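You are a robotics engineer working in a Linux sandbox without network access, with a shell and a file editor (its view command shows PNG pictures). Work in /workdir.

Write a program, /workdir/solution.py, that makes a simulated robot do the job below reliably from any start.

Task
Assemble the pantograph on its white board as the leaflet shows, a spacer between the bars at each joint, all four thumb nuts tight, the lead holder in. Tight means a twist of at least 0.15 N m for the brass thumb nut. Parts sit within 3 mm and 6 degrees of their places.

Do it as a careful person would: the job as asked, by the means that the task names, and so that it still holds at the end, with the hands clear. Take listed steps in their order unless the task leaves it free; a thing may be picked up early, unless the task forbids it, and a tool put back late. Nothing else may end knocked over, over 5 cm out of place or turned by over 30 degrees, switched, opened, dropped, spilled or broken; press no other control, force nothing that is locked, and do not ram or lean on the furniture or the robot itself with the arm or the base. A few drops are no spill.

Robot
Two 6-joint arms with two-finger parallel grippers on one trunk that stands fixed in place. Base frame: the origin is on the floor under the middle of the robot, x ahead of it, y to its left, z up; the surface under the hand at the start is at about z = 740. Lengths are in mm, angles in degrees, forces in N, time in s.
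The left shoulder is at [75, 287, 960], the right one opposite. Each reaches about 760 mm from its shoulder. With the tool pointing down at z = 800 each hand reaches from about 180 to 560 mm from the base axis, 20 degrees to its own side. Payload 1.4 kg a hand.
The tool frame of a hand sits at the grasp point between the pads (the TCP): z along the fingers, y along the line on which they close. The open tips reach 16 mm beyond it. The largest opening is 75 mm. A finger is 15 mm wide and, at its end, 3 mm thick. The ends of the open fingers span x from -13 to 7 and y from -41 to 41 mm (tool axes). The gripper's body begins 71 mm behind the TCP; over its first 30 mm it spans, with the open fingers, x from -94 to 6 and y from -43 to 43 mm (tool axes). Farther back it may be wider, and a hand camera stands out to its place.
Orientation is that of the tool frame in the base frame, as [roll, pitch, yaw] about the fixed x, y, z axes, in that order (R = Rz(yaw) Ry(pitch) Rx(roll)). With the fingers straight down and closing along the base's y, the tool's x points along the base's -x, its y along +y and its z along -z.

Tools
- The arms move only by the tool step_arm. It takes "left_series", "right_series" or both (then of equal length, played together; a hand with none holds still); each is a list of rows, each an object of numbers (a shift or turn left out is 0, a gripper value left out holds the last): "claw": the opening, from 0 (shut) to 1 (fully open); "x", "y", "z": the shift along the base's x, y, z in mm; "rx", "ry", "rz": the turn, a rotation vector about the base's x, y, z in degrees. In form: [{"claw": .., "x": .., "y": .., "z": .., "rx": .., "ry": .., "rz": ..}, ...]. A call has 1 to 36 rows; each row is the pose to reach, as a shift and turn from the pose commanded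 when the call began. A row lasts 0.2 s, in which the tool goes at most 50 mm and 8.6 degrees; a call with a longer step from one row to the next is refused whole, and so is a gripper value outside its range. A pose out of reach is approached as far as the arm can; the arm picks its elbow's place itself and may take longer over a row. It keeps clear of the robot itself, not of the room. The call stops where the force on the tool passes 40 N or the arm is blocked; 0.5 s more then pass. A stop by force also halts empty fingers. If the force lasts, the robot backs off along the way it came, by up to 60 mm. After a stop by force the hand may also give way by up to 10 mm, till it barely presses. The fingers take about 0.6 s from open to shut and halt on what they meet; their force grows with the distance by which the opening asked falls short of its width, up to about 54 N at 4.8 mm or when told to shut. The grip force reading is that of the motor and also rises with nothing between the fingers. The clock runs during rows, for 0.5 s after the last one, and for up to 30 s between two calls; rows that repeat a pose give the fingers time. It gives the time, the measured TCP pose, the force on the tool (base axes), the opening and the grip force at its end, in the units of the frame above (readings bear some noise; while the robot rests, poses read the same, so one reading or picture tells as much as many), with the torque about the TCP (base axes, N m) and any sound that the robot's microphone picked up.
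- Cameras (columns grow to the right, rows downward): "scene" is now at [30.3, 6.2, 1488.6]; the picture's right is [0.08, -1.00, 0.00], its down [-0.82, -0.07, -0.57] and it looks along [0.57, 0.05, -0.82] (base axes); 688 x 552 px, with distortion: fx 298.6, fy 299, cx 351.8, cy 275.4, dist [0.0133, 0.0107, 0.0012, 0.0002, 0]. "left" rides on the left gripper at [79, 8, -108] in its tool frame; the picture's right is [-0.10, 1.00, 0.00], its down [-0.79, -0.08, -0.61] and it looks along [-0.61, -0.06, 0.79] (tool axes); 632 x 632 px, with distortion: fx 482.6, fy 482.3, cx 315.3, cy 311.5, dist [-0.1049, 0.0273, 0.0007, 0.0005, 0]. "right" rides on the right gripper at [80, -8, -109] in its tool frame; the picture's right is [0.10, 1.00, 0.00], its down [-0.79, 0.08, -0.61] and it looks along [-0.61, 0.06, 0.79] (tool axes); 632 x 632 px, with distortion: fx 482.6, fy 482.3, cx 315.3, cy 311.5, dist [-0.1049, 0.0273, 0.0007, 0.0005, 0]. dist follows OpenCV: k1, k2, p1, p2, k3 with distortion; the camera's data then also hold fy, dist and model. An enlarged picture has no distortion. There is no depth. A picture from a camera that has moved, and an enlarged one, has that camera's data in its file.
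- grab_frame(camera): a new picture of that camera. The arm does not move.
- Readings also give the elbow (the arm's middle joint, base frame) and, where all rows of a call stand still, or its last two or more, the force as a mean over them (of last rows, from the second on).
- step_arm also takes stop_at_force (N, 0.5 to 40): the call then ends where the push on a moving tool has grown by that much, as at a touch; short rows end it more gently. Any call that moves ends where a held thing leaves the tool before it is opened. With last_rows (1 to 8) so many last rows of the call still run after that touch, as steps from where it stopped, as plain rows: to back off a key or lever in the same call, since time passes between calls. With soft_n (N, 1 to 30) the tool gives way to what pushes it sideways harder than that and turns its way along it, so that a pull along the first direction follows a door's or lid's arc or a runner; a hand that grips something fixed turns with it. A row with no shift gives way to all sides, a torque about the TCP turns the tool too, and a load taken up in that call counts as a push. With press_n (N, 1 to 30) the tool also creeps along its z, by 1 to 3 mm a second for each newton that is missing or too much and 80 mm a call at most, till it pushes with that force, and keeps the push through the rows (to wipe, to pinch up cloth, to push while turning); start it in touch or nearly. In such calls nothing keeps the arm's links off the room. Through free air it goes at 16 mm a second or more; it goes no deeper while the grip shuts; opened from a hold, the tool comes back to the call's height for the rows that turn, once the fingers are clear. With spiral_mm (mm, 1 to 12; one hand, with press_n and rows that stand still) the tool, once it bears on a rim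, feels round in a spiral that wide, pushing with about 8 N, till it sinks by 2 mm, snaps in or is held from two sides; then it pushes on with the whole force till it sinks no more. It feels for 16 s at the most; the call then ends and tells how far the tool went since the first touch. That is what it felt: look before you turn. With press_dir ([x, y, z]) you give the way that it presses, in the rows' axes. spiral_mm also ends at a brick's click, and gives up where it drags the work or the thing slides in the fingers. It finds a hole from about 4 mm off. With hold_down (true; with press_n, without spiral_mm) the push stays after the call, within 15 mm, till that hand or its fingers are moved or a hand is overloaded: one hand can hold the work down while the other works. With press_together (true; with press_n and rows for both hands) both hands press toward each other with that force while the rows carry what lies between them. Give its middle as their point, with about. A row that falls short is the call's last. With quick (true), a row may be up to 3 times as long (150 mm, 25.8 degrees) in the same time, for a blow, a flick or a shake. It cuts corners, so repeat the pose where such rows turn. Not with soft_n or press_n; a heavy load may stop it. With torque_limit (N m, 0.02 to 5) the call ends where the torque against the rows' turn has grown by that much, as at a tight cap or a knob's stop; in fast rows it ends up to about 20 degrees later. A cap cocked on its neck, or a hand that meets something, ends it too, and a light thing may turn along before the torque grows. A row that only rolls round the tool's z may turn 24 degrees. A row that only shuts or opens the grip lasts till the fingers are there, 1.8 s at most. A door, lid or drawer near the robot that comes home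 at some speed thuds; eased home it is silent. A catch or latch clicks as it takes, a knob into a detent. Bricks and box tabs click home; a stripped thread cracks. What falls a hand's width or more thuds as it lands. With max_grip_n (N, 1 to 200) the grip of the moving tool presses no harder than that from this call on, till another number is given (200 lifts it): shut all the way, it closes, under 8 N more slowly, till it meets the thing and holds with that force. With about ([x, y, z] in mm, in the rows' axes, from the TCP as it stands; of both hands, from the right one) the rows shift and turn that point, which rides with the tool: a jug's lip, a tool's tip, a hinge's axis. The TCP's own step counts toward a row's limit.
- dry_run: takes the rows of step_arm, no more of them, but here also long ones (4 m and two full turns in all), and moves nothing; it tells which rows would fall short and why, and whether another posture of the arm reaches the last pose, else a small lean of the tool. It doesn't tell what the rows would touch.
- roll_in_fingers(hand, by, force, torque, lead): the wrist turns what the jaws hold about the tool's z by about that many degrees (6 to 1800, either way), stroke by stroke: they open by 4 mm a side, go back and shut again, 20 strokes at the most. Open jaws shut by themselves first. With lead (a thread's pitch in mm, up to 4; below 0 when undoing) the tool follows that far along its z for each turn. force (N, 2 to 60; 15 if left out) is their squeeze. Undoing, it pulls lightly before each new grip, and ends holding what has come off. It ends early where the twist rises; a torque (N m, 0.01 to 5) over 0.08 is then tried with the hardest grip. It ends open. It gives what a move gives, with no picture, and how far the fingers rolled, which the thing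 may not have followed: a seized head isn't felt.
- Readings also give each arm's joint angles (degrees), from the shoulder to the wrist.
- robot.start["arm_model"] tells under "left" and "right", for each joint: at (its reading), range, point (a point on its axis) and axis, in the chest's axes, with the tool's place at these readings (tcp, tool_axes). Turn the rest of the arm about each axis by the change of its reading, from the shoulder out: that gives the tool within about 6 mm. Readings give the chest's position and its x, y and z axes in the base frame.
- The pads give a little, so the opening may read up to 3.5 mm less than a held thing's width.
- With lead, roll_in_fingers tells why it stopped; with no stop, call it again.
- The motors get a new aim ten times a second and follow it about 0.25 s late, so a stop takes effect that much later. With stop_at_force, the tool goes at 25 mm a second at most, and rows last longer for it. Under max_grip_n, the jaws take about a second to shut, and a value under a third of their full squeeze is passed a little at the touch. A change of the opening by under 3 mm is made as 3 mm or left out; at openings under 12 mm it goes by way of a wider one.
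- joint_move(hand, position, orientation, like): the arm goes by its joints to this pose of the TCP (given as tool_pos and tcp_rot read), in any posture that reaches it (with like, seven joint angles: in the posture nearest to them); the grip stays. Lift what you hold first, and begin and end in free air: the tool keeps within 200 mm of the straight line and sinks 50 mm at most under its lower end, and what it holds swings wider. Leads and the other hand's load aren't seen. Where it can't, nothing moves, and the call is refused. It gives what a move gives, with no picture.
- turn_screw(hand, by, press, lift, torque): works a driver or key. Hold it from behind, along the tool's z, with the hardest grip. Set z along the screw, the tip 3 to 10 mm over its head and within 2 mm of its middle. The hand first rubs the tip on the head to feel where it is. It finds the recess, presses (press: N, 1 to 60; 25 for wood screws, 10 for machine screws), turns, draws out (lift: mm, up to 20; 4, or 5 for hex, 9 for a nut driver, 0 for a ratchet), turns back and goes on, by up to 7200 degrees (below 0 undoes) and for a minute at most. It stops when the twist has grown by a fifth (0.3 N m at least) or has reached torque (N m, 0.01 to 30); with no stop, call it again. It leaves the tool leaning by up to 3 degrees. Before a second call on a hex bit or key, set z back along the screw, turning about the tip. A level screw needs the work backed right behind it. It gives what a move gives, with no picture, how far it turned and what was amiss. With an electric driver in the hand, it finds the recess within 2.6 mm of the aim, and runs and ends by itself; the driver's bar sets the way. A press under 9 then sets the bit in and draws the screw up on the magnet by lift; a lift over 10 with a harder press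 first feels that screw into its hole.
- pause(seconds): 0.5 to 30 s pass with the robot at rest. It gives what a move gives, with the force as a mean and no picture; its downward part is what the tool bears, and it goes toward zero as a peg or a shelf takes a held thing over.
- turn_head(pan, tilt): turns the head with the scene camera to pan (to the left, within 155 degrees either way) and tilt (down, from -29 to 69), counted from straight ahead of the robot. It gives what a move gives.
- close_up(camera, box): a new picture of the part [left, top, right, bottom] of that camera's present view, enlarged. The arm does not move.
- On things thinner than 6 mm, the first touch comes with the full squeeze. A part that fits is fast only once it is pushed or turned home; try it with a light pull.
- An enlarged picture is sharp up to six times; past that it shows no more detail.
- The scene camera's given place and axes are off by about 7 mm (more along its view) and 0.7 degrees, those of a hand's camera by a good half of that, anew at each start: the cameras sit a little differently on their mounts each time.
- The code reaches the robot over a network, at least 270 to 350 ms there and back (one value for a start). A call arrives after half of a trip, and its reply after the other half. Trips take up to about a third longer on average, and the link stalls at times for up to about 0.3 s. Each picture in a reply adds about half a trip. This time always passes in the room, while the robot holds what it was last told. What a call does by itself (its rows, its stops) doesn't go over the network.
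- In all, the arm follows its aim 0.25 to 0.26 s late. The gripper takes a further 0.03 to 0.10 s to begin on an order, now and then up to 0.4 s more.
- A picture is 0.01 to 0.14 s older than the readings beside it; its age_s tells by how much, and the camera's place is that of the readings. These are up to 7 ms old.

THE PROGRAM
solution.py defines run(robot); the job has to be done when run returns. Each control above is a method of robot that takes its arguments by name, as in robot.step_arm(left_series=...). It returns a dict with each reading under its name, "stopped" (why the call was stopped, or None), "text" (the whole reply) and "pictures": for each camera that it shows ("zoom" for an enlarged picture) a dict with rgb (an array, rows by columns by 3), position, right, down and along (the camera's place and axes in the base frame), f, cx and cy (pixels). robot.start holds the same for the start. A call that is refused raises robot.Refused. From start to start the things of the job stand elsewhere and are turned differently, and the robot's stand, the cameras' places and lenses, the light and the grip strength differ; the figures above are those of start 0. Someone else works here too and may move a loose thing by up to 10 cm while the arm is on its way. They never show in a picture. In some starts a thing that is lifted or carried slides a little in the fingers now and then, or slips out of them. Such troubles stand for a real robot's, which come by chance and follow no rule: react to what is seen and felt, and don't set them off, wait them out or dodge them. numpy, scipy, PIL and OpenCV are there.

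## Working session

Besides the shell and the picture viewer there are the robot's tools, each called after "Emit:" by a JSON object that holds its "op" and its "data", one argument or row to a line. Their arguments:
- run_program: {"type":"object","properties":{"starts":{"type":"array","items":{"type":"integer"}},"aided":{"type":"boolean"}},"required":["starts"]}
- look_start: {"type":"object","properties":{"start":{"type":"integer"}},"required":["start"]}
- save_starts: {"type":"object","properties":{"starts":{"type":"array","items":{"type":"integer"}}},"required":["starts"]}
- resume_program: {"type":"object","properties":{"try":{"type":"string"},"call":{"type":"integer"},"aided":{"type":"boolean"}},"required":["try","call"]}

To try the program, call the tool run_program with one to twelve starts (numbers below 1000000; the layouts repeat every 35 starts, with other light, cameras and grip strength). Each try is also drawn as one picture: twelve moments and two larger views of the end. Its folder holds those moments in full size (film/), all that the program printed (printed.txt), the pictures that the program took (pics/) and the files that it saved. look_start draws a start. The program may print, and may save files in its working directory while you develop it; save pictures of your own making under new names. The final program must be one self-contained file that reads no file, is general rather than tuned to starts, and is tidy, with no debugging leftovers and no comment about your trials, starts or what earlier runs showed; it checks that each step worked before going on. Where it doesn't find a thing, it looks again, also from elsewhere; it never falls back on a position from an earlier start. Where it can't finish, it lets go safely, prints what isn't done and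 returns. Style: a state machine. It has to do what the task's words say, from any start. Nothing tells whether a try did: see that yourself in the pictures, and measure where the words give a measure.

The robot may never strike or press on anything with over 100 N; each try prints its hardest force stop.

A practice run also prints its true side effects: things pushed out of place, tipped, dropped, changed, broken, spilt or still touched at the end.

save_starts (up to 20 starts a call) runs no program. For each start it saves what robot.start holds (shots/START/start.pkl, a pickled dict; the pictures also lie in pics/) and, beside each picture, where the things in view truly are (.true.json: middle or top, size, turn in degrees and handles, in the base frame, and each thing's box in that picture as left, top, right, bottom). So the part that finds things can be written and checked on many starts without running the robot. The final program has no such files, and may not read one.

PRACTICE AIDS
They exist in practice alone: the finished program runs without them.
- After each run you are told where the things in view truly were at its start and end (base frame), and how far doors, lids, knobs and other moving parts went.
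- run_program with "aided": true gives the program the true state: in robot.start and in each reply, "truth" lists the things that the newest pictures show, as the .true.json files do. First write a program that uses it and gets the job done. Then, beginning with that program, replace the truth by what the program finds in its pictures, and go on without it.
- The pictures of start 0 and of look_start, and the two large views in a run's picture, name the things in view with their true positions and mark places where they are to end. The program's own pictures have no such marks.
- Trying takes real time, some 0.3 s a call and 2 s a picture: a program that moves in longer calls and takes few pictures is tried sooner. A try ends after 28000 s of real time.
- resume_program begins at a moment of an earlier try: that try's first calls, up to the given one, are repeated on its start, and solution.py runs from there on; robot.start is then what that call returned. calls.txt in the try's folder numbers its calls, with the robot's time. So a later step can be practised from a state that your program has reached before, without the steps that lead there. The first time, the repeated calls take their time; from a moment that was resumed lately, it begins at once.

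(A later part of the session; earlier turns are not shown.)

Emit:
{"op": "run_program", "data": {
  "starts": [175,181,186,188,193,196,200,203,205,207,212,219]
}}

```text
start 175: the program ran to its end; ended at 1937 s after 853 calls; force stops 0; side effects: none; picture: runs/039_start175/film.png
truly, at the start (base frame, mm): pantograph board middle [565.0, 92.0, 763.0], turned -95.0 degrees; long brown bar middle [553.0, 375.0, 764.0], turned 0.0 degrees; short pale bar middle [553.0, 435.0, 764.0], turned 0.0 degrees; long blue bar middle [553.0, 493.0, 764.0], turned 0.0 degrees; short pale bar middle [553.0, 317.0, 764.0], turned 0.0 degrees; black pivot middle [652.0, -384.0, 750.0], turned 115.0 degrees; white spacer middle [528.0, -125.0, 759.0], turned -90.0 degrees; black pivot middle [547.0, -333.0, 772.0], turned 102.0 degrees; white spacer middle [528.0, -180.0, 759.0], turned -90.0 degrees; black pivot middle [702.0, -105.0, 772.0], turned -12.0 degrees; white spacer middle [528.0, -235.0, 759.0], turned -90.0 degrees; red tracer pivot middle [631.0, -240.0, 772.0], turned -93.0 degrees; white spacer middle [528.0, -290.0, 759.0], turned -90.0 degrees; green pencil socket middle [654.0, -296.0, 769.0], turned -69.0 degrees; orange lead holder middle [670.0, -235.0, 803.0], turned -90.0 degrees; brass thumb nut middle [448.0, -125.0, 755.0], turned -90.0 degrees
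truly, at the end (base frame, mm): pantograph board middle [566.0, 91.0, 763.0], turned -95.0 degrees; long brown bar middle [578.0, 151.0, 771.0], turned -40.0 degrees; short pale bar middle [531.0, 125.0, 781.0], turned 29.0 degrees; long blue bar middle [567.0, 30.0, 781.0], turned -151.0 degrees; short pale bar middle [525.0, 64.0, 771.0], turned -40.0 degrees; black pivot middle [579.0, 151.0, 773.0], turned 83.0 degrees; black pivot middle [567.0, 30.0, 773.0], turned 83.0 degrees; black pivot middle [663.0, 82.0, 773.0], turned -5.0 degrees; white spacer middle [567.0, 30.0, 776.0], turned -96.0 degrees; red tracer pivot middle [483.0, 99.0, 773.0], turned -97.0 degrees; white spacer middle [483.0, 99.0, 776.0], turned -95.0 degrees; green pencil socket middle [472.0, -22.0, 771.0], turned -5.0 degrees; orange lead holder middle [472.0, -22.0, 801.0], turned -76.0 degrees; brass thumb nut middle [663.0, 82.0, 790.0], turned -85.0 degrees; brass thumb nut middle [579.0, 151.0, 790.0], turned -69.0 degrees; brass thumb nut middle [567.0, 30.0, 790.0], turned -152.0 degrees

start 181: the program ran to its end; ended at 1696 s after 773 calls; force stops 0; side effects: none; picture: runs/039_start181/film.png
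truly, at the start (base frame, mm): pantograph board middle [467.0, 80.0, 763.0], turned -91.0 degrees; long brown bar middle [453.0, 375.0, 764.0], turned 0.0 degrees; short pale bar middle [453.0, 435.0, 764.0], turned 0.0 degrees; long blue bar middle [453.0, 493.0, 764.0], turned 0.0 degrees; short pale bar middle [453.0, 317.0, 764.0], turned 0.0 degrees; black pivot middle [601.0, -196.0, 772.0], turned -49.0 degrees; white spacer middle [428.0, -125.0, 759.0], turned -90.0 degrees; black pivot middle [454.0, -344.0, 772.0], turned 41.0 degrees; white spacer middle [428.0, -180.0, 759.0], turned -90.0 degrees; black pivot middle [639.0, -161.0, 750.0], turned -116.0 degrees; white spacer middle [428.0, -235.0, 759.0], turned -90.0 degrees; red tracer pivot middle [405.0, -337.0, 772.0], turned 150.0 degrees; white spacer middle [428.0, -290.0, 759.0], turned -90.0 degrees; green pencil socket middle [494.0, -237.0, 769.0], turned 93.0 degrees; orange lead holder middle [570.0, -235.0, 803.0], turned -90.0 degrees; brass thumb nut middle [348.0, -125.0, 755.0], turned -90.0 degrees
truly, at the end (base frame, mm): pantograph board middle [467.0, 80.0, 763.0], turned -91.0 degrees; long brown bar middle [475.0, 141.0, 771.0], turned -35.0 degrees; short pale bar middle [429.0, 111.0, 781.0], turned 33.0 degrees; long blue bar middle [473.0, 19.0, 781.0], turned -147.0 degrees; short pale bar middle [428.0, 50.0, 771.0], turned -35.0 degrees; black pivot middle [475.0, 141.0, 773.0], turned 87.0 degrees; white spacer middle [564.0, 79.0, 776.0], turned -74.0 degrees; black pivot middle [564.0, 79.0, 773.0], turned 88.0 degrees; white spacer middle [475.0, 141.0, 776.0], turned -31.0 degrees; black pivot middle [473.0, 19.0, 773.0], turned -93.0 degrees; white spacer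 middle [473.0, 19.0, 776.0], turned -111.0 degrees; red tracer pivot middle [384.0, 81.0, 773.0], turned 88.0 degrees; white spacer middle [384.0, 81.0, 776.0], turned -91.0 degrees; green pencil socket middle [382.0, -40.0, 771.0], turned 89.0 degrees; orange lead holder middle [382.0, -40.0, 801.0], turned -51.0 degrees; brass thumb nut middle [564.0, 79.0, 790.0], turned -65.0 degrees

start 186: the program ran to its end; ended at 1978 s after 877 calls; force stops 0; side effects: none; picture: runs/039_start186/film.png
truly, at the start (base frame, mm): pantograph board middle [586.0, 90.0, 763.0], turned -87.0 degrees; long brown bar middle [553.0, 375.0, 764.0], turned 0.0 degrees; short pale bar middle [553.0, 435.0, 764.0], turned 0.0 degrees; long blue bar middle [553.0, 493.0, 764.0], turned 0.0 degrees; short pale bar middle [553.0, 317.0, 764.0], turned 0.0 degrees; black pivot middle [572.0, -115.0, 772.0], turned 50.0 degrees; white spacer middle [528.0, -125.0, 759.0], turned -90.0 degrees; black pivot middle [640.0, -202.0, 772.0], turned 93.0 degrees; white spacer middle [528.0, -180.0, 759.0], turned -90.0 degrees; black pivot middle [361.0, -170.0, 750.0], turned -88.0 degrees; white spacer middle [528.0, -235.0, 759.0], turned -90.0 degrees; red tracer pivot middle [678.0, -197.0, 772.0], turned -25.0 degrees; white spacer middle [528.0, -290.0, 759.0], turned -90.0 degrees; green pencil socket middle [487.0, -139.0, 769.0], turned -46.0 degrees; orange lead holder middle [671.0, -235.0, 803.0], turned -90.0 degrees; brass thumb nut middle [448.0, -125.0, 755.0], turned -90.0 degrees
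truly, at the end (base frame, mm): pantograph board middle [587.0, 90.0, 763.0], turned -87.0 degrees; long brown bar middle [591.0, 151.0, 771.0], turned -31.0 degrees; short pale bar middle [547.0, 119.0, 781.0], turned 37.0 degrees; long blue bar middle [596.0, 30.0, 781.0], turned -143.0 degrees; short pale bar middle [550.0, 58.0, 771.0], turned -32.0 degrees; black pivot middle [684.0, 95.0, 773.0], turned 93.0 degrees; black pivot middle [591.0, 151.0, 773.0], turned 93.0 degrees; black pivot middle [597.0, 30.0, 773.0], turned -178.0 degrees; white spacer middle [504.0, 87.0, 776.0], turned -107.0 degrees; red tracer pivot middle [504.0, 86.0, 773.0], turned 1.0 degrees; white spacer middle [596.0, 30.0, 776.0], turned -99.0 degrees; green pencil socket middle [510.0, -35.0, 770.0], turned -87.0 degrees; orange lead holder middle [510.0, -35.0, 801.0], turned -69.0 degrees; brass thumb nut middle [684.0, 95.0, 790.0], turned -55.0 degrees; brass thumb nut middle [591.0, 151.0, 790.0], turned -85.0 degrees; brass thumb nut middle [504.0, 86.0, 790.0], turned -139.0 degrees

start 188: the program ran to its end; ended at 1937 s after 896 calls; force stops 0; side effects: none; picture: runs/039_start188/film.png
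truly, at the start (base frame, mm): pantograph board middle [568.0, 145.0, 763.0], turned -90.0 degrees; long brown bar middle [553.0, 425.0, 764.0], turned 0.0 degrees; short pale bar middle [553.0, 485.0, 764.0], turned 0.0 degrees; long blue bar middle [553.0, 543.0, 764.0], turned 0.0 degrees; short pale bar middle [553.0, 367.0, 764.0], turned 0.0 degrees; black pivot middle [667.0, -5.0, 758.0], turned 109.0 degrees; white spacer middle [528.0, -75.0, 759.0], turned -90.0 degrees; black pivot middle [533.0, -276.0, 772.0], turned -28.0 degrees; white spacer middle [528.0, -130.0, 759.0], turned -90.0 degrees; black pivot middle [507.0, -39.0, 772.0], turned 178.0 degrees; white spacer middle [528.0, -185.0, 759.0], turned -90.0 degrees; red tracer pivot middle [679.0, -265.0, 772.0], turned -15.0 degrees; white spacer middle [528.0, -240.0, 759.0], turned -90.0 degrees; green pencil socket middle [588.0, -209.0, 769.0], turned 146.0 degrees; orange lead holder middle [670.0, -185.0, 803.0], turned -90.0 degrees; brass thumb nut middle [448.0, -75.0, 755.0], turned -90.0 degrees
truly, at the end (base frame, mm): pantograph board middle [568.0, 145.0, 763.0], turned -90.0 degrees; long brown bar middle [575.0, 206.0, 771.0], turned -34.0 degrees; short pale bar middle [530.0, 176.0, 781.0], turned 34.0 degrees; long blue bar middle [575.0, 84.0, 781.0], turned -146.0 degrees; short pale bar middle [530.0, 114.0, 771.0], turned -34.0 degrees; black pivot middle [575.0, 84.0, 773.0], turned 88.0 degrees; black pivot middle [575.0, 206.0, 773.0], turned 178.0 degrees; black pivot middle [666.0, 145.0, 773.0], turned 180.0 degrees; white spacer middle [485.0, 145.0, 776.0], turned -65.0 degrees; red tracer pivot middle [485.0, 145.0, 773.0], turned -2.0 degrees; white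 spacer middle [575.0, 84.0, 776.0], turned -92.0 degrees; green pencil socket middle [486.0, 23.0, 770.0], turned 180.0 degrees; orange lead holder middle [486.0, 23.0, 801.0], turned -69.0 degrees; brass thumb nut middle [666.0, 145.0, 790.0], turned -81.0 degrees; brass thumb nut middle [575.0, 206.0, 790.0], turned 101.0 degrees; brass thumb nut middle [575.0, 84.0, 790.0], turned -84.0 degrees
check: the spacer does not sit in its place

start 193: the program ran to its end; ended at 2644 s after 1314 calls; force stops 0; side effects: none; picture: runs/039_start193/film.png
truly, at the start (base frame, mm): pantograph board middle [526.0, 50.0, 763.0], turned -88.0 degrees; long brown bar middle [503.0, 325.0, 764.0], turned 0.0 degrees; short pale bar middle [503.0, 385.0, 764.0], turned 0.0 degrees; long blue bar middle [503.0, 443.0, 764.0], turned 0.0 degrees; short pale bar middle [503.0, 267.0, 764.0], turned 0.0 degrees; black pivot middle [553.0, -175.0, 772.0], turned -82.0 degrees; white spacer middle [478.0, -175.0, 759.0], turned -90.0 degrees; black pivot middle [606.0, -366.0, 772.0], turned 84.0 degrees; white spacer middle [478.0, -230.0, 759.0], turned -90.0 degrees; black pivot middle [682.0, -164.0, 750.0], turned 114.0 degrees; white spacer middle [478.0, -285.0, 759.0], turned -90.0 degrees; red tracer pivot middle [534.0, -219.0, 772.0], turned 7.0 degrees; white spacer middle [478.0, -340.0, 759.0], turned -90.0 degrees; green pencil socket middle [514.0, -387.0, 769.0], turned -107.0 degrees; orange lead holder middle [620.0, -285.0, 803.0], turned -90.0 degrees; brass thumb nut middle [398.0, -175.0, 755.0], turned -90.0 degrees
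truly, at the end (base frame, mm): pantograph board middle [527.0, 50.0, 763.0], turned -89.0 degrees; long brown bar middle [532.0, 111.0, 771.0], turned -33.0 degrees; short pale bar middle [488.0, 79.0, 781.0], turned 36.0 degrees; long blue bar middle [535.0, -10.0, 781.0], turned -144.0 degrees; short pale bar middle [489.0, 18.0, 771.0], turned -33.0 degrees; black pivot middle [532.0, 111.0, 773.0], turned -89.0 degrees; white spacer middle [623.0, 53.0, 776.0], turned -77.0 degrees; black pivot middle [624.0, 53.0, 773.0], turned 91.0 degrees; white spacer middle [535.0, -10.0, 776.0], turned -128.0 degrees; black pivot middle [535.0, -11.0, 773.0], turned -90.0 degrees; white spacer middle [444.0, 47.0, 776.0], turned -68.0 degrees; red tracer pivot middle [444.0, 48.0, 773.0], turned 0.0 degrees; green pencil socket middle [447.0, -74.0, 770.0], turned -89.0 degrees; orange lead holder middle [447.0, -74.0, 801.0], turned -67.0 degrees; brass thumb nut middle [624.0, 53.0, 790.0], turned -80.0 degrees; brass thumb nut middle [532.0, 111.0, 790.0], turned -101.0 degrees
carry: the part slipped out of the fingers
check: the thumb nut does not sit in its place
fetch: the thumb nut is not where it was
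check: the thumb nut does not sit in its place
check: the thumb nut does not sit in its place
check: the thumb nut does not sit in its place
check: the thumb nut does not sit in its place
check: the thumb nut does not sit in its place
check: the thumb nut does not sit in its place
check: the thumb nut does not sit in its place
check: the thumb nut does not sit in its place
check: the thumb nut does not sit in its place

start 196: the program ran to its end; ended at 1649 s after 764 calls; force stops 0; side effects: none; picture: runs/039_start196/film.png
truly, at the start (base frame, mm): pantograph board middle [449.0, 89.0, 763.0], turned -90.0 degrees; long brown bar middle [453.0, 375.0, 764.0], turned 0.0 degrees; short pale bar middle [453.0, 435.0, 764.0], turned 0.0 degrees; long blue bar middle [453.0, 493.0, 764.0], turned 0.0 degrees; short pale bar middle [453.0, 317.0, 764.0], turned 0.0 degrees; black pivot middle [648.0, -254.0, 750.0], turned 8.0 degrees; white spacer middle [428.0, -125.0, 759.0], turned -90.0 degrees; black pivot middle [387.0, -278.0, 772.0], turned 47.0 degrees; white spacer middle [428.0, -180.0, 759.0], turned -90.0 degrees; black pivot middle [602.0, -324.0, 772.0], turned 89.0 degrees; white spacer middle [428.0, -235.0, 759.0], turned -90.0 degrees; red tracer pivot middle [393.0, -127.0, 772.0], turned 85.0 degrees; white spacer middle [428.0, -290.0, 759.0], turned -90.0 degrees; green pencil socket middle [488.0, -329.0, 769.0], turned 10.0 degrees; orange lead holder middle [570.0, -235.0, 803.0], turned -90.0 degrees; brass thumb nut middle [348.0, -125.0, 755.0], turned -90.0 degrees
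truly, at the end (base frame, mm): pantograph board middle [449.0, 89.0, 763.0], turned -90.0 degrees; long brown bar middle [456.0, 150.0, 771.0], turned -34.0 degrees; short pale bar middle [411.0, 120.0, 781.0], turned 34.0 degrees; long blue bar middle [456.0, 28.0, 781.0], turned -146.0 degrees; short pale bar middle [411.0, 58.0, 771.0], turned -34.0 degrees; black pivot middle [456.0, 28.0, 773.0], turned 180.0 degrees; white spacer middle [546.0, 90.0, 776.0], turned -70.0 degrees; black pivot middle [456.0, 151.0, 773.0], turned 90.0 degrees; black pivot middle [546.0, 90.0, 773.0], turned 89.0 degrees; white spacer middle [456.0, 28.0, 776.0], turned -108.0 degrees; red tracer pivot middle [366.0, 89.0, 773.0], turned 90.0 degrees; white spacer middle [366.0, 89.0, 776.0], turned -70.0 degrees; green pencil socket middle [367.0, -33.0, 770.0], turned -180.0 degrees; orange lead holder middle [367.0, -33.0, 801.0], turned -50.0 degrees; brass thumb nut middle [546.0, 90.0, 790.0], turned -87.0 degrees; brass thumb nut middle [456.0, 151.0, 790.0], turned 70.0 degrees
carry: the part slipped out of the fingers
carry: the part slipped out of the fingers

start 200: the program ran to its end; ended at 1836 s after 811 calls; force stops 0; side effects: none; picture: runs/039_start200/film.png
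truly, at the start (base frame, mm): pantograph board middle [527.0, 36.0, 763.0], turned -93.0 degrees; long brown bar middle [553.0, 325.0, 764.0], turned 0.0 degrees; short pale bar middle [553.0, 385.0, 764.0], turned 0.0 degrees; long blue bar middle [553.0, 443.0, 764.0], turned 0.0 degrees; short pale bar middle [553.0, 267.0, 764.0], turned 0.0 degrees; black pivot middle [694.0, -98.0, 750.0], turned 168.0 degrees; white spacer middle [528.0, -175.0, 759.0], turned -90.0 degrees; black pivot middle [611.0, -351.0, 772.0], turned 101.0 degrees; white spacer middle [528.0, -230.0, 759.0], turned -90.0 degrees; black pivot middle [696.0, -227.0, 772.0], turned 31.0 degrees; white spacer middle [528.0, -285.0, 759.0], turned -90.0 degrees; red tracer pivot middle [530.0, -435.0, 750.0], turned -98.0 degrees; white spacer middle [528.0, -340.0, 759.0], turned -90.0 degrees; green pencil socket middle [672.0, -377.0, 769.0], turned -33.0 degrees; orange lead holder middle [670.0, -285.0, 803.0], turned -90.0 degrees; brass thumb nut middle [448.0, -175.0, 755.0], turned -90.0 degrees
truly, at the end (base frame, mm): pantograph board middle [527.0, 36.0, 763.0], turned -93.0 degrees; long brown bar middle [537.0, 97.0, 771.0], turned -37.0 degrees; short pale bar middle [490.0, 69.0, 781.0], turned 31.0 degrees; long blue bar middle [530.0, -25.0, 781.0], turned -149.0 degrees; short pale bar middle [487.0, 8.0, 771.0], turned -37.0 degrees; black pivot middle [531.0, -25.0, 773.0], turned 86.0 degrees; black pivot middle [624.0, 31.0, 773.0], turned 87.0 degrees; white spacer middle [530.0, -25.0, 776.0], turned -94.0 degrees; black pivot middle [537.0, 97.0, 773.0], turned 85.0 degrees; red tracer pivot middle [444.0, 41.0, 773.0], turned 86.0 degrees; white spacer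 middle [443.0, 41.0, 776.0], turned -47.0 degrees; green pencil socket middle [437.0, -81.0, 770.0], turned -3.0 degrees; orange lead holder middle [437.0, -81.0, 801.0], turned -95.0 degrees; brass thumb nut middle [624.0, 31.0, 790.0], turned -87.0 degrees; brass thumb nut middle [537.0, 97.0, 790.0], turned 68.0 degrees; brass thumb nut middle [444.0, 41.0, 790.0], turned -28.0 degrees

start 203: the program ran to its end; ended at 1593 s after 725 calls; force stops 0; side effects: none; picture: runs/039_start203/film.png
truly, at the start (base frame, mm): pantograph board middle [398.0, 0.0, 763.0], turned -87.0 degrees; long brown bar middle [403.0, 275.0, 764.0], turned 0.0 degrees; short pale bar middle [403.0, 335.0, 764.0], turned 0.0 degrees; long blue bar middle [403.0, 393.0, 764.0], turned 0.0 degrees; short pale bar middle [403.0, 217.0, 764.0], turned 0.0 degrees; black pivot middle [368.0, -475.0, 750.0], turned -35.0 degrees; white spacer middle [378.0, -225.0, 759.0], turned -90.0 degrees; black pivot middle [478.0, -327.0, 772.0], turned 119.0 degrees; white spacer middle [378.0, -280.0, 759.0], turned -90.0 degrees; black pivot middle [466.0, -216.0, 772.0], turned -119.0 degrees; white spacer middle [378.0, -335.0, 759.0], turned -90.0 degrees; red tracer pivot middle [443.0, -390.0, 772.0], turned -23.0 degrees; white spacer middle [378.0, -390.0, 759.0], turned -90.0 degrees; green pencil socket middle [525.0, -410.0, 769.0], turned -177.0 degrees; orange lead holder middle [520.0, -335.0, 803.0], turned -90.0 degrees; brass thumb nut middle [298.0, -225.0, 755.0], turned -90.0 degrees
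truly, at the end (base frame, mm): pantograph board middle [397.0, 0.0, 763.0], turned -87.0 degrees; long brown bar middle [401.0, 62.0, 771.0], turned -31.0 degrees; short pale bar middle [361.0, -32.0, 771.0], turned -31.0 degrees; long blue bar middle [408.0, -59.0, 781.0], turned -143.0 degrees; short pale bar middle [357.0, 29.0, 781.0], turned 37.0 degrees; black pivot middle [407.0, -60.0, 773.0], turned -178.0 degrees; black pivot middle [400.0, 62.0, 773.0], turned -178.0 degrees; white spacer middle [314.0, -4.0, 776.0], turned -49.0 degrees; black pivot middle [494.0, 6.0, 773.0], turned -87.0 degrees; red tracer pivot middle [314.0, -4.0, 773.0], turned -178.0 degrees; green pencil socket middle [321.0, -126.0, 771.0], turned -87.0 degrees; orange lead holder middle [321.0, -126.0, 801.0], turned -67.0 degrees; brass thumb nut middle [400.0, 62.0, 790.0], turned 162.0 degrees; brass thumb nut middle [314.0, -4.0, 790.0], turned -162.0 degrees; brass thumb nut middle [407.0, -60.0, 790.0], turned 177.0 degrees; brass thumb nut middle [494.0, 6.0, 790.0], turned -155.0 degrees

start 205: the program ran to its end; ended at 1850 s after 836 calls; force stops 0; side effects: none; picture: runs/039_start205/film.png
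truly, at the start (base frame, mm): pantograph board middle [536.0, 99.0, 763.0], turned -91.0 degrees; long brown bar middle [503.0, 375.0, 764.0], turned 0.0 degrees; short pale bar middle [503.0, 435.0, 764.0], turned 0.0 degrees; long blue bar middle [503.0, 493.0, 764.0], turned 0.0 degrees; short pale bar middle [503.0, 317.0, 764.0], turned 0.0 degrees; black pivot middle [644.0, -300.0, 772.0], turned 87.0 degrees; white spacer middle [467.0, -123.0, 759.0], turned -88.0 degrees; black pivot middle [435.0, -223.0, 772.0], turned 68.0 degrees; white spacer middle [469.0, -178.0, 759.0], turned -88.0 degrees; black pivot middle [605.0, -80.0, 772.0], turned 6.0 degrees; white spacer middle [470.0, -233.0, 759.0], turned -88.0 degrees; red tracer pivot middle [579.0, -224.0, 772.0], turned -172.0 degrees; white spacer middle [472.0, -288.0, 759.0], turned -88.0 degrees; green pencil socket middle [552.0, -333.0, 769.0], turned 176.0 degrees; orange lead holder middle [613.0, -228.0, 803.0], turned -88.0 degrees; brass thumb nut middle [387.0, -125.0, 755.0], turned -88.0 degrees
truly, at the end (base frame, mm): pantograph board middle [536.0, 99.0, 763.0], turned -91.0 degrees; long brown bar middle [543.0, 160.0, 771.0], turned -35.0 degrees; short pale bar middle [499.0, 130.0, 781.0], turned 33.0 degrees; long blue bar middle [542.0, 38.0, 781.0], turned -147.0 degrees; short pale bar middle [497.0, 69.0, 771.0], turned -35.0 degrees; black pivot middle [542.0, 38.0, 773.0], turned 88.0 degrees; black pivot middle [633.0, 98.0, 773.0], turned 89.0 degrees; black pivot middle [544.0, 160.0, 773.0], turned -3.0 degrees; white spacer middle [542.0, 38.0, 776.0], turned -108.0 degrees; red tracer pivot middle [453.0, 100.0, 773.0], turned -92.0 degrees; white spacer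 middle [453.0, 100.0, 776.0], turned -66.0 degrees; green pencil socket middle [451.0, -21.0, 771.0], turned 179.0 degrees; orange lead holder middle [451.0, -21.0, 801.0], turned -75.0 degrees; brass thumb nut middle [633.0, 98.0, 790.0], turned -61.0 degrees; brass thumb nut middle [453.0, 100.0, 790.0], turned 4.0 degrees; brass thumb nut middle [544.0, 160.0, 790.0], turned -63.0 degrees
fetch: the part slipped out of the fingers
carry: the part slipped out of the fingers

start 207: the program ran to its end; ended at 1573 s after 721 calls; force stops 0; side effects: none; picture: runs/039_start207/film.png
truly, at the start (base frame, mm): pantograph board middle [419.0, -15.0, 763.0], turned -89.0 degrees; long brown bar middle [453.0, 275.0, 764.0], turned 0.0 degrees; short pale bar middle [453.0, 335.0, 764.0], turned 0.0 degrees; long blue bar middle [453.0, 393.0, 764.0], turned 0.0 degrees; short pale bar middle [453.0, 217.0, 764.0], turned 0.0 degrees; black pivot middle [631.0, -194.0, 760.0], turned 22.0 degrees; white spacer middle [428.0, -225.0, 759.0], turned -90.0 degrees; black pivot middle [454.0, -434.0, 772.0], turned 141.0 degrees; white spacer middle [428.0, -280.0, 759.0], turned -90.0 degrees; black pivot middle [306.0, -335.0, 772.0], turned 5.0 degrees; white spacer middle [428.0, -335.0, 759.0], turned -90.0 degrees; red tracer pivot middle [555.0, -367.0, 772.0], turned 90.0 degrees; white spacer middle [428.0, -390.0, 759.0], turned -90.0 degrees; green pencil socket middle [540.0, -279.0, 769.0], turned 165.0 degrees; orange lead holder middle [570.0, -335.0, 803.0], turned -90.0 degrees; brass thumb nut middle [348.0, -225.0, 755.0], turned -90.0 degrees
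truly, at the end (base frame, mm): pantograph board middle [418.0, -15.0, 763.0], turned -89.0 degrees; long brown bar middle [424.0, 46.0, 771.0], turned -33.0 degrees; short pale bar middle [381.0, -46.0, 771.0], turned -32.0 degrees; long blue bar middle [427.0, -75.0, 781.0], turned -144.0 degrees; short pale bar middle [380.0, 15.0, 781.0], turned 35.0 degrees; black pivot middle [427.0, -75.0, 773.0], turned 91.0 degrees; black pivot middle [424.0, 46.0, 773.0], turned -180.0 degrees; black pivot middle [515.0, -13.0, 773.0], turned -89.0 degrees; white spacer middle [424.0, 47.0, 776.0], turned -67.0 degrees; red tracer pivot middle [335.0, -17.0, 773.0], turned 180.0 degrees; white spacer middle [515.0, -12.0, 776.0], turned 30.0 degrees; green pencil socket middle [338.0, -138.0, 770.0], turned 91.0 degrees; orange lead holder middle [338.0, -138.0, 801.0], turned -29.0 degrees; brass thumb nut middle [515.0, -13.0, 790.0], turned -20.0 degrees; brass thumb nut middle [424.0, 46.0, 790.0], turned 175.0 degrees; brass thumb nut middle [427.0, -75.0, 790.0], turned -161.0 degrees

start 212: the program ran to its end; ended at 1635 s after 739 calls; force stops 0; side effects: none; picture: runs/039_start212/film.png
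truly, at the start (base frame, mm): pantograph board middle [485.0, 139.0, 763.0], turned -88.0 degrees; long brown bar middle [503.0, 425.0, 764.0], turned 0.0 degrees; short pale bar middle [503.0, 485.0, 764.0], turned 0.0 degrees; long blue bar middle [503.0, 543.0, 764.0], turned 0.0 degrees; short pale bar middle [503.0, 367.0, 764.0], turned 0.0 degrees; black pivot middle [627.0, -75.0, 772.0], turned -82.0 degrees; white spacer middle [478.0, -75.0, 759.0], turned -90.0 degrees; black pivot middle [439.0, -123.0, 772.0], turned 92.0 degrees; white spacer middle [478.0, -130.0, 759.0], turned -90.0 degrees; black pivot middle [359.0, -158.0, 772.0], turned -78.0 degrees; white spacer middle [478.0, -185.0, 759.0], turned -90.0 degrees; red tracer pivot middle [605.0, -260.0, 772.0], turned -69.0 degrees; green pencil socket middle [401.0, -287.0, 769.0], turned -162.0 degrees; orange lead holder middle [621.0, -185.0, 803.0], turned -90.0 degrees; brass thumb nut middle [398.0, -75.0, 755.0], turned -90.0 degrees; brass thumb nut middle [398.0, -130.0, 755.0], turned -90.0 degrees
truly, at the end (base frame, mm): pantograph board middle [485.0, 139.0, 763.0], turned -88.0 degrees; long brown bar middle [490.0, 201.0, 771.0], turned -32.0 degrees; short pale bar middle [446.0, 169.0, 781.0], turned 36.0 degrees; long blue bar middle [493.0, 79.0, 781.0], turned -144.0 degrees; short pale bar middle [447.0, 107.0, 771.0], turned -32.0 degrees; black pivot middle [494.0, 79.0, 773.0], turned -90.0 degrees; black pivot middle [490.0, 201.0, 773.0], turned 91.0 degrees; black pivot middle [582.0, 142.0, 773.0], turned 2.0 degrees; white spacer middle [494.0, 79.0, 776.0], turned -107.0 degrees; red tracer pivot middle [402.0, 137.0, 773.0], turned 1.0 degrees; white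 spacer middle [401.0, 136.0, 776.0], turned -108.0 degrees; green pencil socket middle [406.0, 15.0, 770.0], turned 92.0 degrees; orange lead holder middle [406.0, 15.0, 801.0], turned -99.0 degrees; brass thumb nut middle [582.0, 142.0, 790.0], turned -80.0 degrees; brass thumb nut middle [490.0, 201.0, 790.0], turned -85.0 degrees; brass thumb nut middle [494.0, 79.0, 790.0], turned -161.0 degrees

start 219: the program ran to its end; ended at 1986 s after 894 calls; force stops 0; side effects: none; picture: runs/039_start219/film.png
truly, at the start (base frame, mm): pantograph board middle [568.0, -5.0, 763.0], turned -90.0 degrees; long brown bar middle [553.0, 275.0, 764.0], turned 0.0 degrees; short pale bar middle [553.0, 335.0, 764.0], turned 0.0 degrees; long blue bar middle [553.0, 393.0, 764.0], turned 0.0 degrees; short pale bar middle [553.0, 217.0, 764.0], turned 0.0 degrees; black pivot middle [720.0, -226.0, 767.0], turned 129.0 degrees; white spacer middle [528.0, -225.0, 759.0], turned -90.0 degrees; white spacer middle [528.0, -280.0, 759.0], turned -90.0 degrees; black pivot middle [426.0, -148.0, 750.0], turned 160.0 degrees; white spacer middle [528.0, -335.0, 759.0], turned -90.0 degrees; white spacer middle [528.0, -390.0, 759.0], turned -90.0 degrees; green pencil socket middle [595.0, -231.0, 769.0], turned -85.0 degrees; orange lead holder middle [670.0, -335.0, 803.0], turned -90.0 degrees; brass thumb nut middle [448.0, -225.0, 755.0], turned -90.0 degrees; brass thumb nut middle [448.0, -280.0, 755.0], turned -90.0 degrees; brass thumb nut middle [448.0, -335.0, 755.0], turned -90.0 degrees
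truly, at the end (base frame, mm): pantograph board middle [569.0, -5.0, 763.0], turned -90.0 degrees; long brown bar middle [576.0, 57.0, 771.0], turned -34.0 degrees; short pale bar middle [531.0, -35.0, 771.0], turned -34.0 degrees; long blue bar middle [576.0, -65.0, 781.0], turned -146.0 degrees; short pale bar middle [531.0, 26.0, 781.0], turned 34.0 degrees; black pivot middle [576.0, -66.0, 773.0], turned 89.0 degrees; white spacer middle [576.0, 56.0, 776.0], turned -91.0 degrees; black pivot middle [666.0, -5.0, 773.0], turned -90.0 degrees; white spacer middle [576.0, -65.0, 776.0], turned -109.0 degrees; black pivot middle [576.0, 56.0, 773.0], turned 0.0 degrees; red tracer pivot middle [486.0, -5.0, 773.0], turned -92.0 degrees; white spacer middle [666.0, -4.0, 776.0], turned -88.0 degrees; green pencil socket middle [486.0, -126.0, 770.0], turned -90.0 degrees; orange lead holder middle [486.0, -126.0, 801.0], turned -90.0 degrees; brass thumb nut middle [576.0, 56.0, 790.0], turned -138.0 degrees; brass thumb nut middle [576.0, -66.0, 790.0], turned -161.0 degrees
```

```bash
cd /workdir; for d in runs/039_start*; do echo == $d; cat $d/printed.txt; done; ls runs/039_start193 runs/039_start193/film; ls runs/039_start193/pics | wc -l
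```

```text
== runs/039_start175
== runs/039_start181
== runs/039_start186
== runs/039_start188
check: the spacer does not sit in its place
== runs/039_start193
carry: the part slipped out of the fingers
check: the thumb nut does not sit in its place
fetch: the thumb nut is not where it was
check: the thumb nut does not sit in its place
check: the thumb nut does not sit in its place
check: the thumb nut does not sit in its place
check: the thumb nut does not sit in its place
check: the thumb nut does not sit in its place
check: the thumb nut does not sit in its place
check: the thumb nut does not sit in its place
check: the thumb nut does not sit in its place
check: the thumb nut does not sit in its place
== runs/039_start196
carry: the part slipped out of the fingers
carry: the part slipped out of the fingers
== runs/039_start200
== runs/039_start203
== runs/039_start205
fetch: the part slipped out of the fingers
carry: the part slipped out of the fingers
== runs/039_start207
== runs/039_start212
== runs/039_start219
runs/039_start193:
calls.txt
film
film.png
pics
printed.txt
solution.py

runs/039_start193/film:
00_0s.png
01_94s.png
02_191s.png
03_373s.png
04_677s.png
05_892s.png
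06_1226s.png
07_1676s.png
08_1935s.png
09_2143s.png
10_2377s.png
11_2644s.png
950
```

View /workdir/runs/039_start193/film.png

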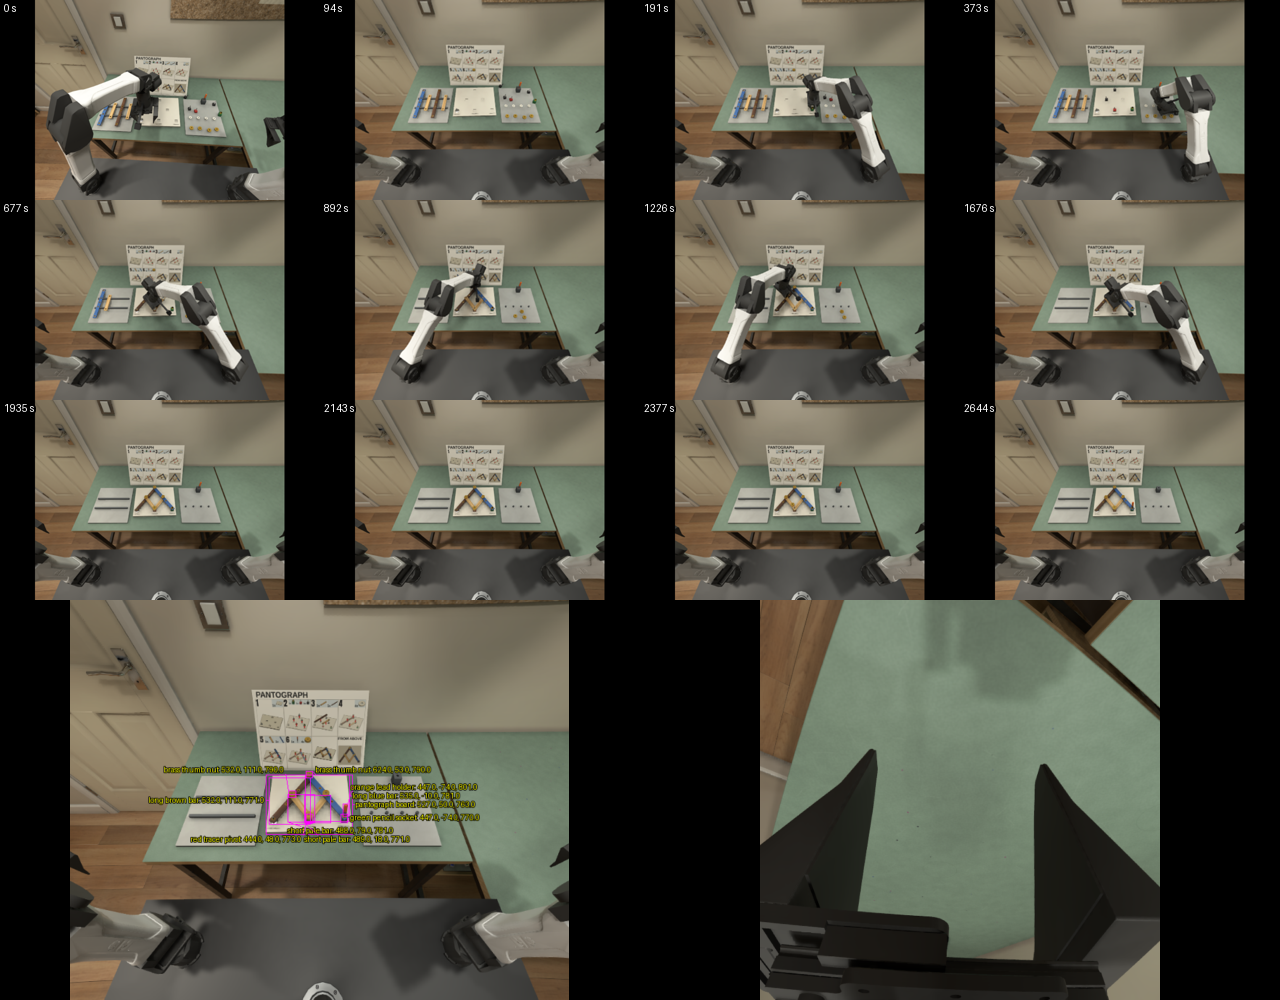

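```bash
cd /workdir; awk '{print substr($0,1,170)}' runs/039_start193/calls.txt | sed -n '560,1320p' | grep -v -E "grab_frame|close_up|dry_run" | awk 'NR%1==0' | cut -c1-130 | head -330
```

```text
560 1052.1 s step_arm
561 1055.9 s step_arm
562 1059.3 s step_arm
563 1063.2 s step_arm
564 1066.4 s step_arm
565 1070.2 s step_arm
566 1074.6 s step_arm
567 1078.8 s step_arm
568 1083.1 s step_arm
569 1086.9 s step_arm
570 1091.2 s step_arm
571 1095.0 s step_arm
572 1099.3 s step_arm
573 1103.1 s step_arm
574 1107.3 s step_arm
575 1111.2 s step_arm
576 1115.5 s step_arm
577 1118.0 s step_arm
578 1122.5 s step_arm
579 1124.7 s step_arm
580 1126.5 s step_arm
581 1128.8 s step_arm
582 1130.0 s step_arm
585 1136.2 s step_arm
587 1138.1 s step_arm
588 1140.3 s step_arm
589 1141.6 s step_arm
590 1143.0 s step_arm
592 1147.8 s step_arm
595 1151.5 s step_arm
597 1154.3 s step_arm
599 1157.6 s step_arm
600 1158.8 s step_arm
601 1160.1 s step_arm
602 1162.1 s step_arm
603 1163.4 s step_arm
604 1164.9 s step_arm
607 1169.3 s step_arm
609 1171.9 s step_arm
610 1175.3 s step_arm
611 1179.0 s step_arm
612 1183.8 s step_arm
613 1187.4 s step_arm
614 1192.3 s step_arm
615 1195.9 s step_arm
616 1200.5 s step_arm
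617 1204.2 s step_arm
618 1208.8 s step_arm
619 1212.5 s step_arm
620 1217.1 s step_arm
621 1220.8 s step_arm
622 1225.6 s step_arm
623 1229.2 s step_arm
624 1233.9 s step_arm
625 1237.5 s step_arm
626 1242.2 s step_arm
627 1245.8 s step_arm
628 1250.4 s step_arm
629 1254.1 s step_arm
630 1258.7 s step_arm
631 1262.3 s step_arm
632 1267.2 s step_arm
633 1270.8 s step_arm
634 1275.5 s step_arm
635 1279.1 s step_arm
636 1283.8 s step_arm
637 1289.2 s step_arm
638 1294.0 s step_arm
639 1301.3 s step_arm
640 1306.1 s step_arm
641 1310.3 s step_arm
642 1312.8 s step_arm
643 1318.9 s step_arm
644 1321.4 s step_arm
645 1323.2 s step_arm
646 1325.5 s step_arm
647 1326.7 s step_arm
650 1334.4 s step_arm
651 1338.9 s step_arm
653 1340.9 s step_arm
654 1343.1 s step_arm
655 1344.3 s step_arm
656 1345.6 s step_arm
657 1347.1 s step_arm
659 1351.4 s step_arm
662 1354.9 s step_arm
664 1357.6 s step_arm
666 1360.7 s step_arm
667 1361.9 s step_arm
668 1363.1 s step_arm
669 1364.4 s step_arm
670 1365.7 s step_arm
671 1367.3 s step_arm
674 1371.1 s step_arm
676 1373.5 s step_arm
677 1376.7 s step_arm
678 1380.3 s step_arm
679 1384.8 s step_arm
680 1388.2 s step_arm
681 1392.7 s step_arm
682 1396.1 s step_arm
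683 1400.6 s step_arm
684 1404.0 s step_arm
685 1408.4 s step_arm
686 1411.9 s step_arm
687 1416.1 s step_arm
688 1419.5 s step_arm
689 1424.0 s step_arm
690 1427.6 s step_arm
691 1432.0 s step_arm
692 1435.5 s step_arm
693 1439.8 s step_arm
694 1443.2 s step_arm
695 1447.7 s step_arm
696 1451.1 s step_arm
697 1455.5 s step_arm
698 1459.1 s step_arm
699 1463.7 s step_arm
700 1467.2 s step_arm
701 1471.6 s step_arm
702 1475.1 s step_arm
703 1479.5 s step_arm
704 1482.9 s step_arm
705 1487.4 s step_arm
706 1490.8 s step_arm
707 1495.3 s step_arm
708 1498.7 s step_arm
709 1503.1 s step_arm
710 1506.5 s step_arm
711 1511.0 s step_arm
712 1514.4 s step_arm
713 1518.9 s step_arm
714 1523.9 s step_arm
715 1528.3 s step_arm
716 1533.0 s step_arm
717 1537.4 s step_arm
718 1542.1 s step_arm
719 1546.5 s step_arm
720 1553.3 s step_arm
721 1556.7 s step_arm
722 1560.7 s step_arm
723 1562.7 s step_arm
724 1564.5 s step_arm
725 1566.8 s step_arm
726 1568.0 s step_arm
729 1573.7 s step_arm
731 1575.6 s step_arm
732 1577.8 s step_arm
733 1579.0 s step_arm
734 1580.5 s step_arm
736 1583.7 s step_arm
737 1585.0 s step_arm
738 1586.2 s step_arm
739 1591.3 s step_arm
745 1601.8 s step_arm
747 1605.1 s step_arm
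749 1607.1 s step_arm
750 1609.3 s step_arm
751 1610.5 s step_arm
752 1612.0 s step_arm
754 1616.2 s step_arm
757 1619.8 s step_arm
759 1622.5 s step_arm
761 1625.2 s step_arm
763 1627.9 s step_arm
765 1631.0 s step_arm
766 1634.5 s step_arm
767 1635.7 s step_arm
770 1639.2 s step_arm
772 1642.1 s step_arm
774 1644.8 s step_arm
776 1647.8 s step_arm
777 1651.2 s step_arm
778 1652.5 s step_arm
781 1656.0 s step_arm
783 1658.8 s step_arm
785 1662.0 s step_arm
786 1665.5 s step_arm
787 1666.7 s step_arm
790 1670.2 s step_arm
792 1672.9 s step_arm
794 1675.6 s step_arm
796 1678.6 s step_arm
797 1679.8 s step_arm
798 1681.0 s step_arm
799 1682.3 s step_arm
800 1683.5 s step_arm
801 1685.0 s step_arm
804 1688.8 s step_arm
807 1696.7 s step_arm
813 1708.7 s step_arm
815 1715.8 s step_arm
821 1728.5 s step_arm
823 1736.5 s step_arm
824 1742.5 s step_arm
826 1744.5 s step_arm
827 1745.9 s step_arm
828 1747.1 s step_arm
829 1748.4 s step_arm
830 1749.6 s step_arm
831 1751.1 s step_arm
833 1753.9 s step_arm
836 1757.5 s step_arm
838 1760.2 s step_arm
840 1762.9 s step_arm
842 1765.6 s step_arm
844 1768.9 s step_arm
845 1772.3 s step_arm
846 1773.5 s step_arm
849 1776.9 s step_arm
851 1779.6 s step_arm
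853 1782.4 s step_arm
855 1785.5 s step_arm
856 1788.9 s step_arm
857 1790.2 s step_arm
860 1793.8 s step_arm
861 1797.3 s step_arm
862 1798.5 s step_arm
865 1801.9 s step_arm
867 1804.6 s step_arm
869 1807.5 s step_arm
870 1808.7 s step_arm
871 1809.9 s step_arm
872 1811.2 s step_arm
873 1812.4 s step_arm
874 1813.9 s step_arm
877 1817.7 s step_arm
880 1824.7 s step_arm
886 1836.5 s step_arm
888 1841.0 s step_arm
890 1843.0 s step_arm
891 1844.4 s step_arm
892 1845.7 s step_arm
893 1846.9 s step_arm
894 1848.2 s step_arm
895 1849.5 s step_arm
897 1852.8 s step_arm
900 1856.4 s step_arm
902 1859.5 s step_arm
903 1860.8 s step_arm
904 1862.0 s step_arm
905 1863.3 s step_arm
906 1864.6 s step_arm
907 1866.1 s step_arm
910 1869.8 s step_arm
913 1876.8 s step_arm
919 1888.3 s step_arm
921 1893.0 s step_arm
923 1894.9 s step_arm
924 1896.3 s step_arm
925 1897.5 s step_arm
926 1899.0 s step_arm
928 1905.3 s step_arm
931 1908.8 s step_arm
933 1911.5 s step_arm
935 1914.2 s step_arm
937 1917.4 s step_arm
938 1918.6 s step_arm
939 1919.9 s step_arm
940 1921.1 s step_arm
941 1922.4 s step_arm
942 1923.8 s step_arm
945 1927.5 s step_arm
948 1934.3 s step_arm
954 1945.9 s step_arm
956 1950.2 s step_arm
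958 1952.1 s step_arm
959 1953.6 s step_arm
960 1954.8 s step_arm
961 1956.5 s step_arm
962 1958.0 s step_arm
964 1962.0 s step_arm
967 1965.6 s step_arm
969 1968.5 s step_arm
971 1971.4 s step_arm
973 1974.5 s step_arm
974 1978.0 s step_arm
975 1979.2 s step_arm
976 1980.5 s step_arm
977 1981.7 s step_arm
978 1983.0 s step_arm
979 1984.6 s step_arm
982 1988.3 s step_arm
985 1995.7 s step_arm
991 2007.0 s step_arm
993 2011.6 s step_arm
995 2013.5 s step_arm
996 2015.0 s step_arm
997 2016.2 s step_arm
998 2017.4 s step_arm
999 2018.7 s step_arm
1000 2020.0 s step_arm
1002 2022.9 s step_arm
1005 2026.5 s step_arm
1007 2029.7 s step_arm
1008 2033.1 s step_arm
1009 2034.3 s step_arm
1012 2038.1 s step_arm
1014 2040.7 s step_arm
1016 2043.4 s step_arm
1018 2046.2 s step_arm
1019 2049.7 s step_arm
1020 2050.9 s step_arm
1023 2054.3 s step_arm
1025 2057.0 s step_arm
1027 2059.8 s step_arm
1028 2063.3 s step_arm
1029 2064.6 s step_arm
1032 2067.9 s step_arm
1034 2070.7 s step_arm
1036 2073.6 s step_arm
1037 2074.8 s step_arm
1038 2076.1 s step_arm
1039 2077.3 s step_arm
1040 2078.6 s step_arm
1041 2080.1 s step_arm
1044 2083.7 s step_arm
1047 2090.8 s step_arm
1053 2102.7 s step_arm
1055 2107.7 s step_arm
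1057 2109.6 s step_arm
1058 2111.0 s step_arm
1059 2112.3 s step_arm
1060 2113.7 s step_arm
1062 2116.7 s step_arm
1065 2120.2 s step_arm
1067 2122.8 s step_arm
1069 2125.9 s step_arm
1070 2127.2 s step_arm
1071 2128.4 s step_arm
```

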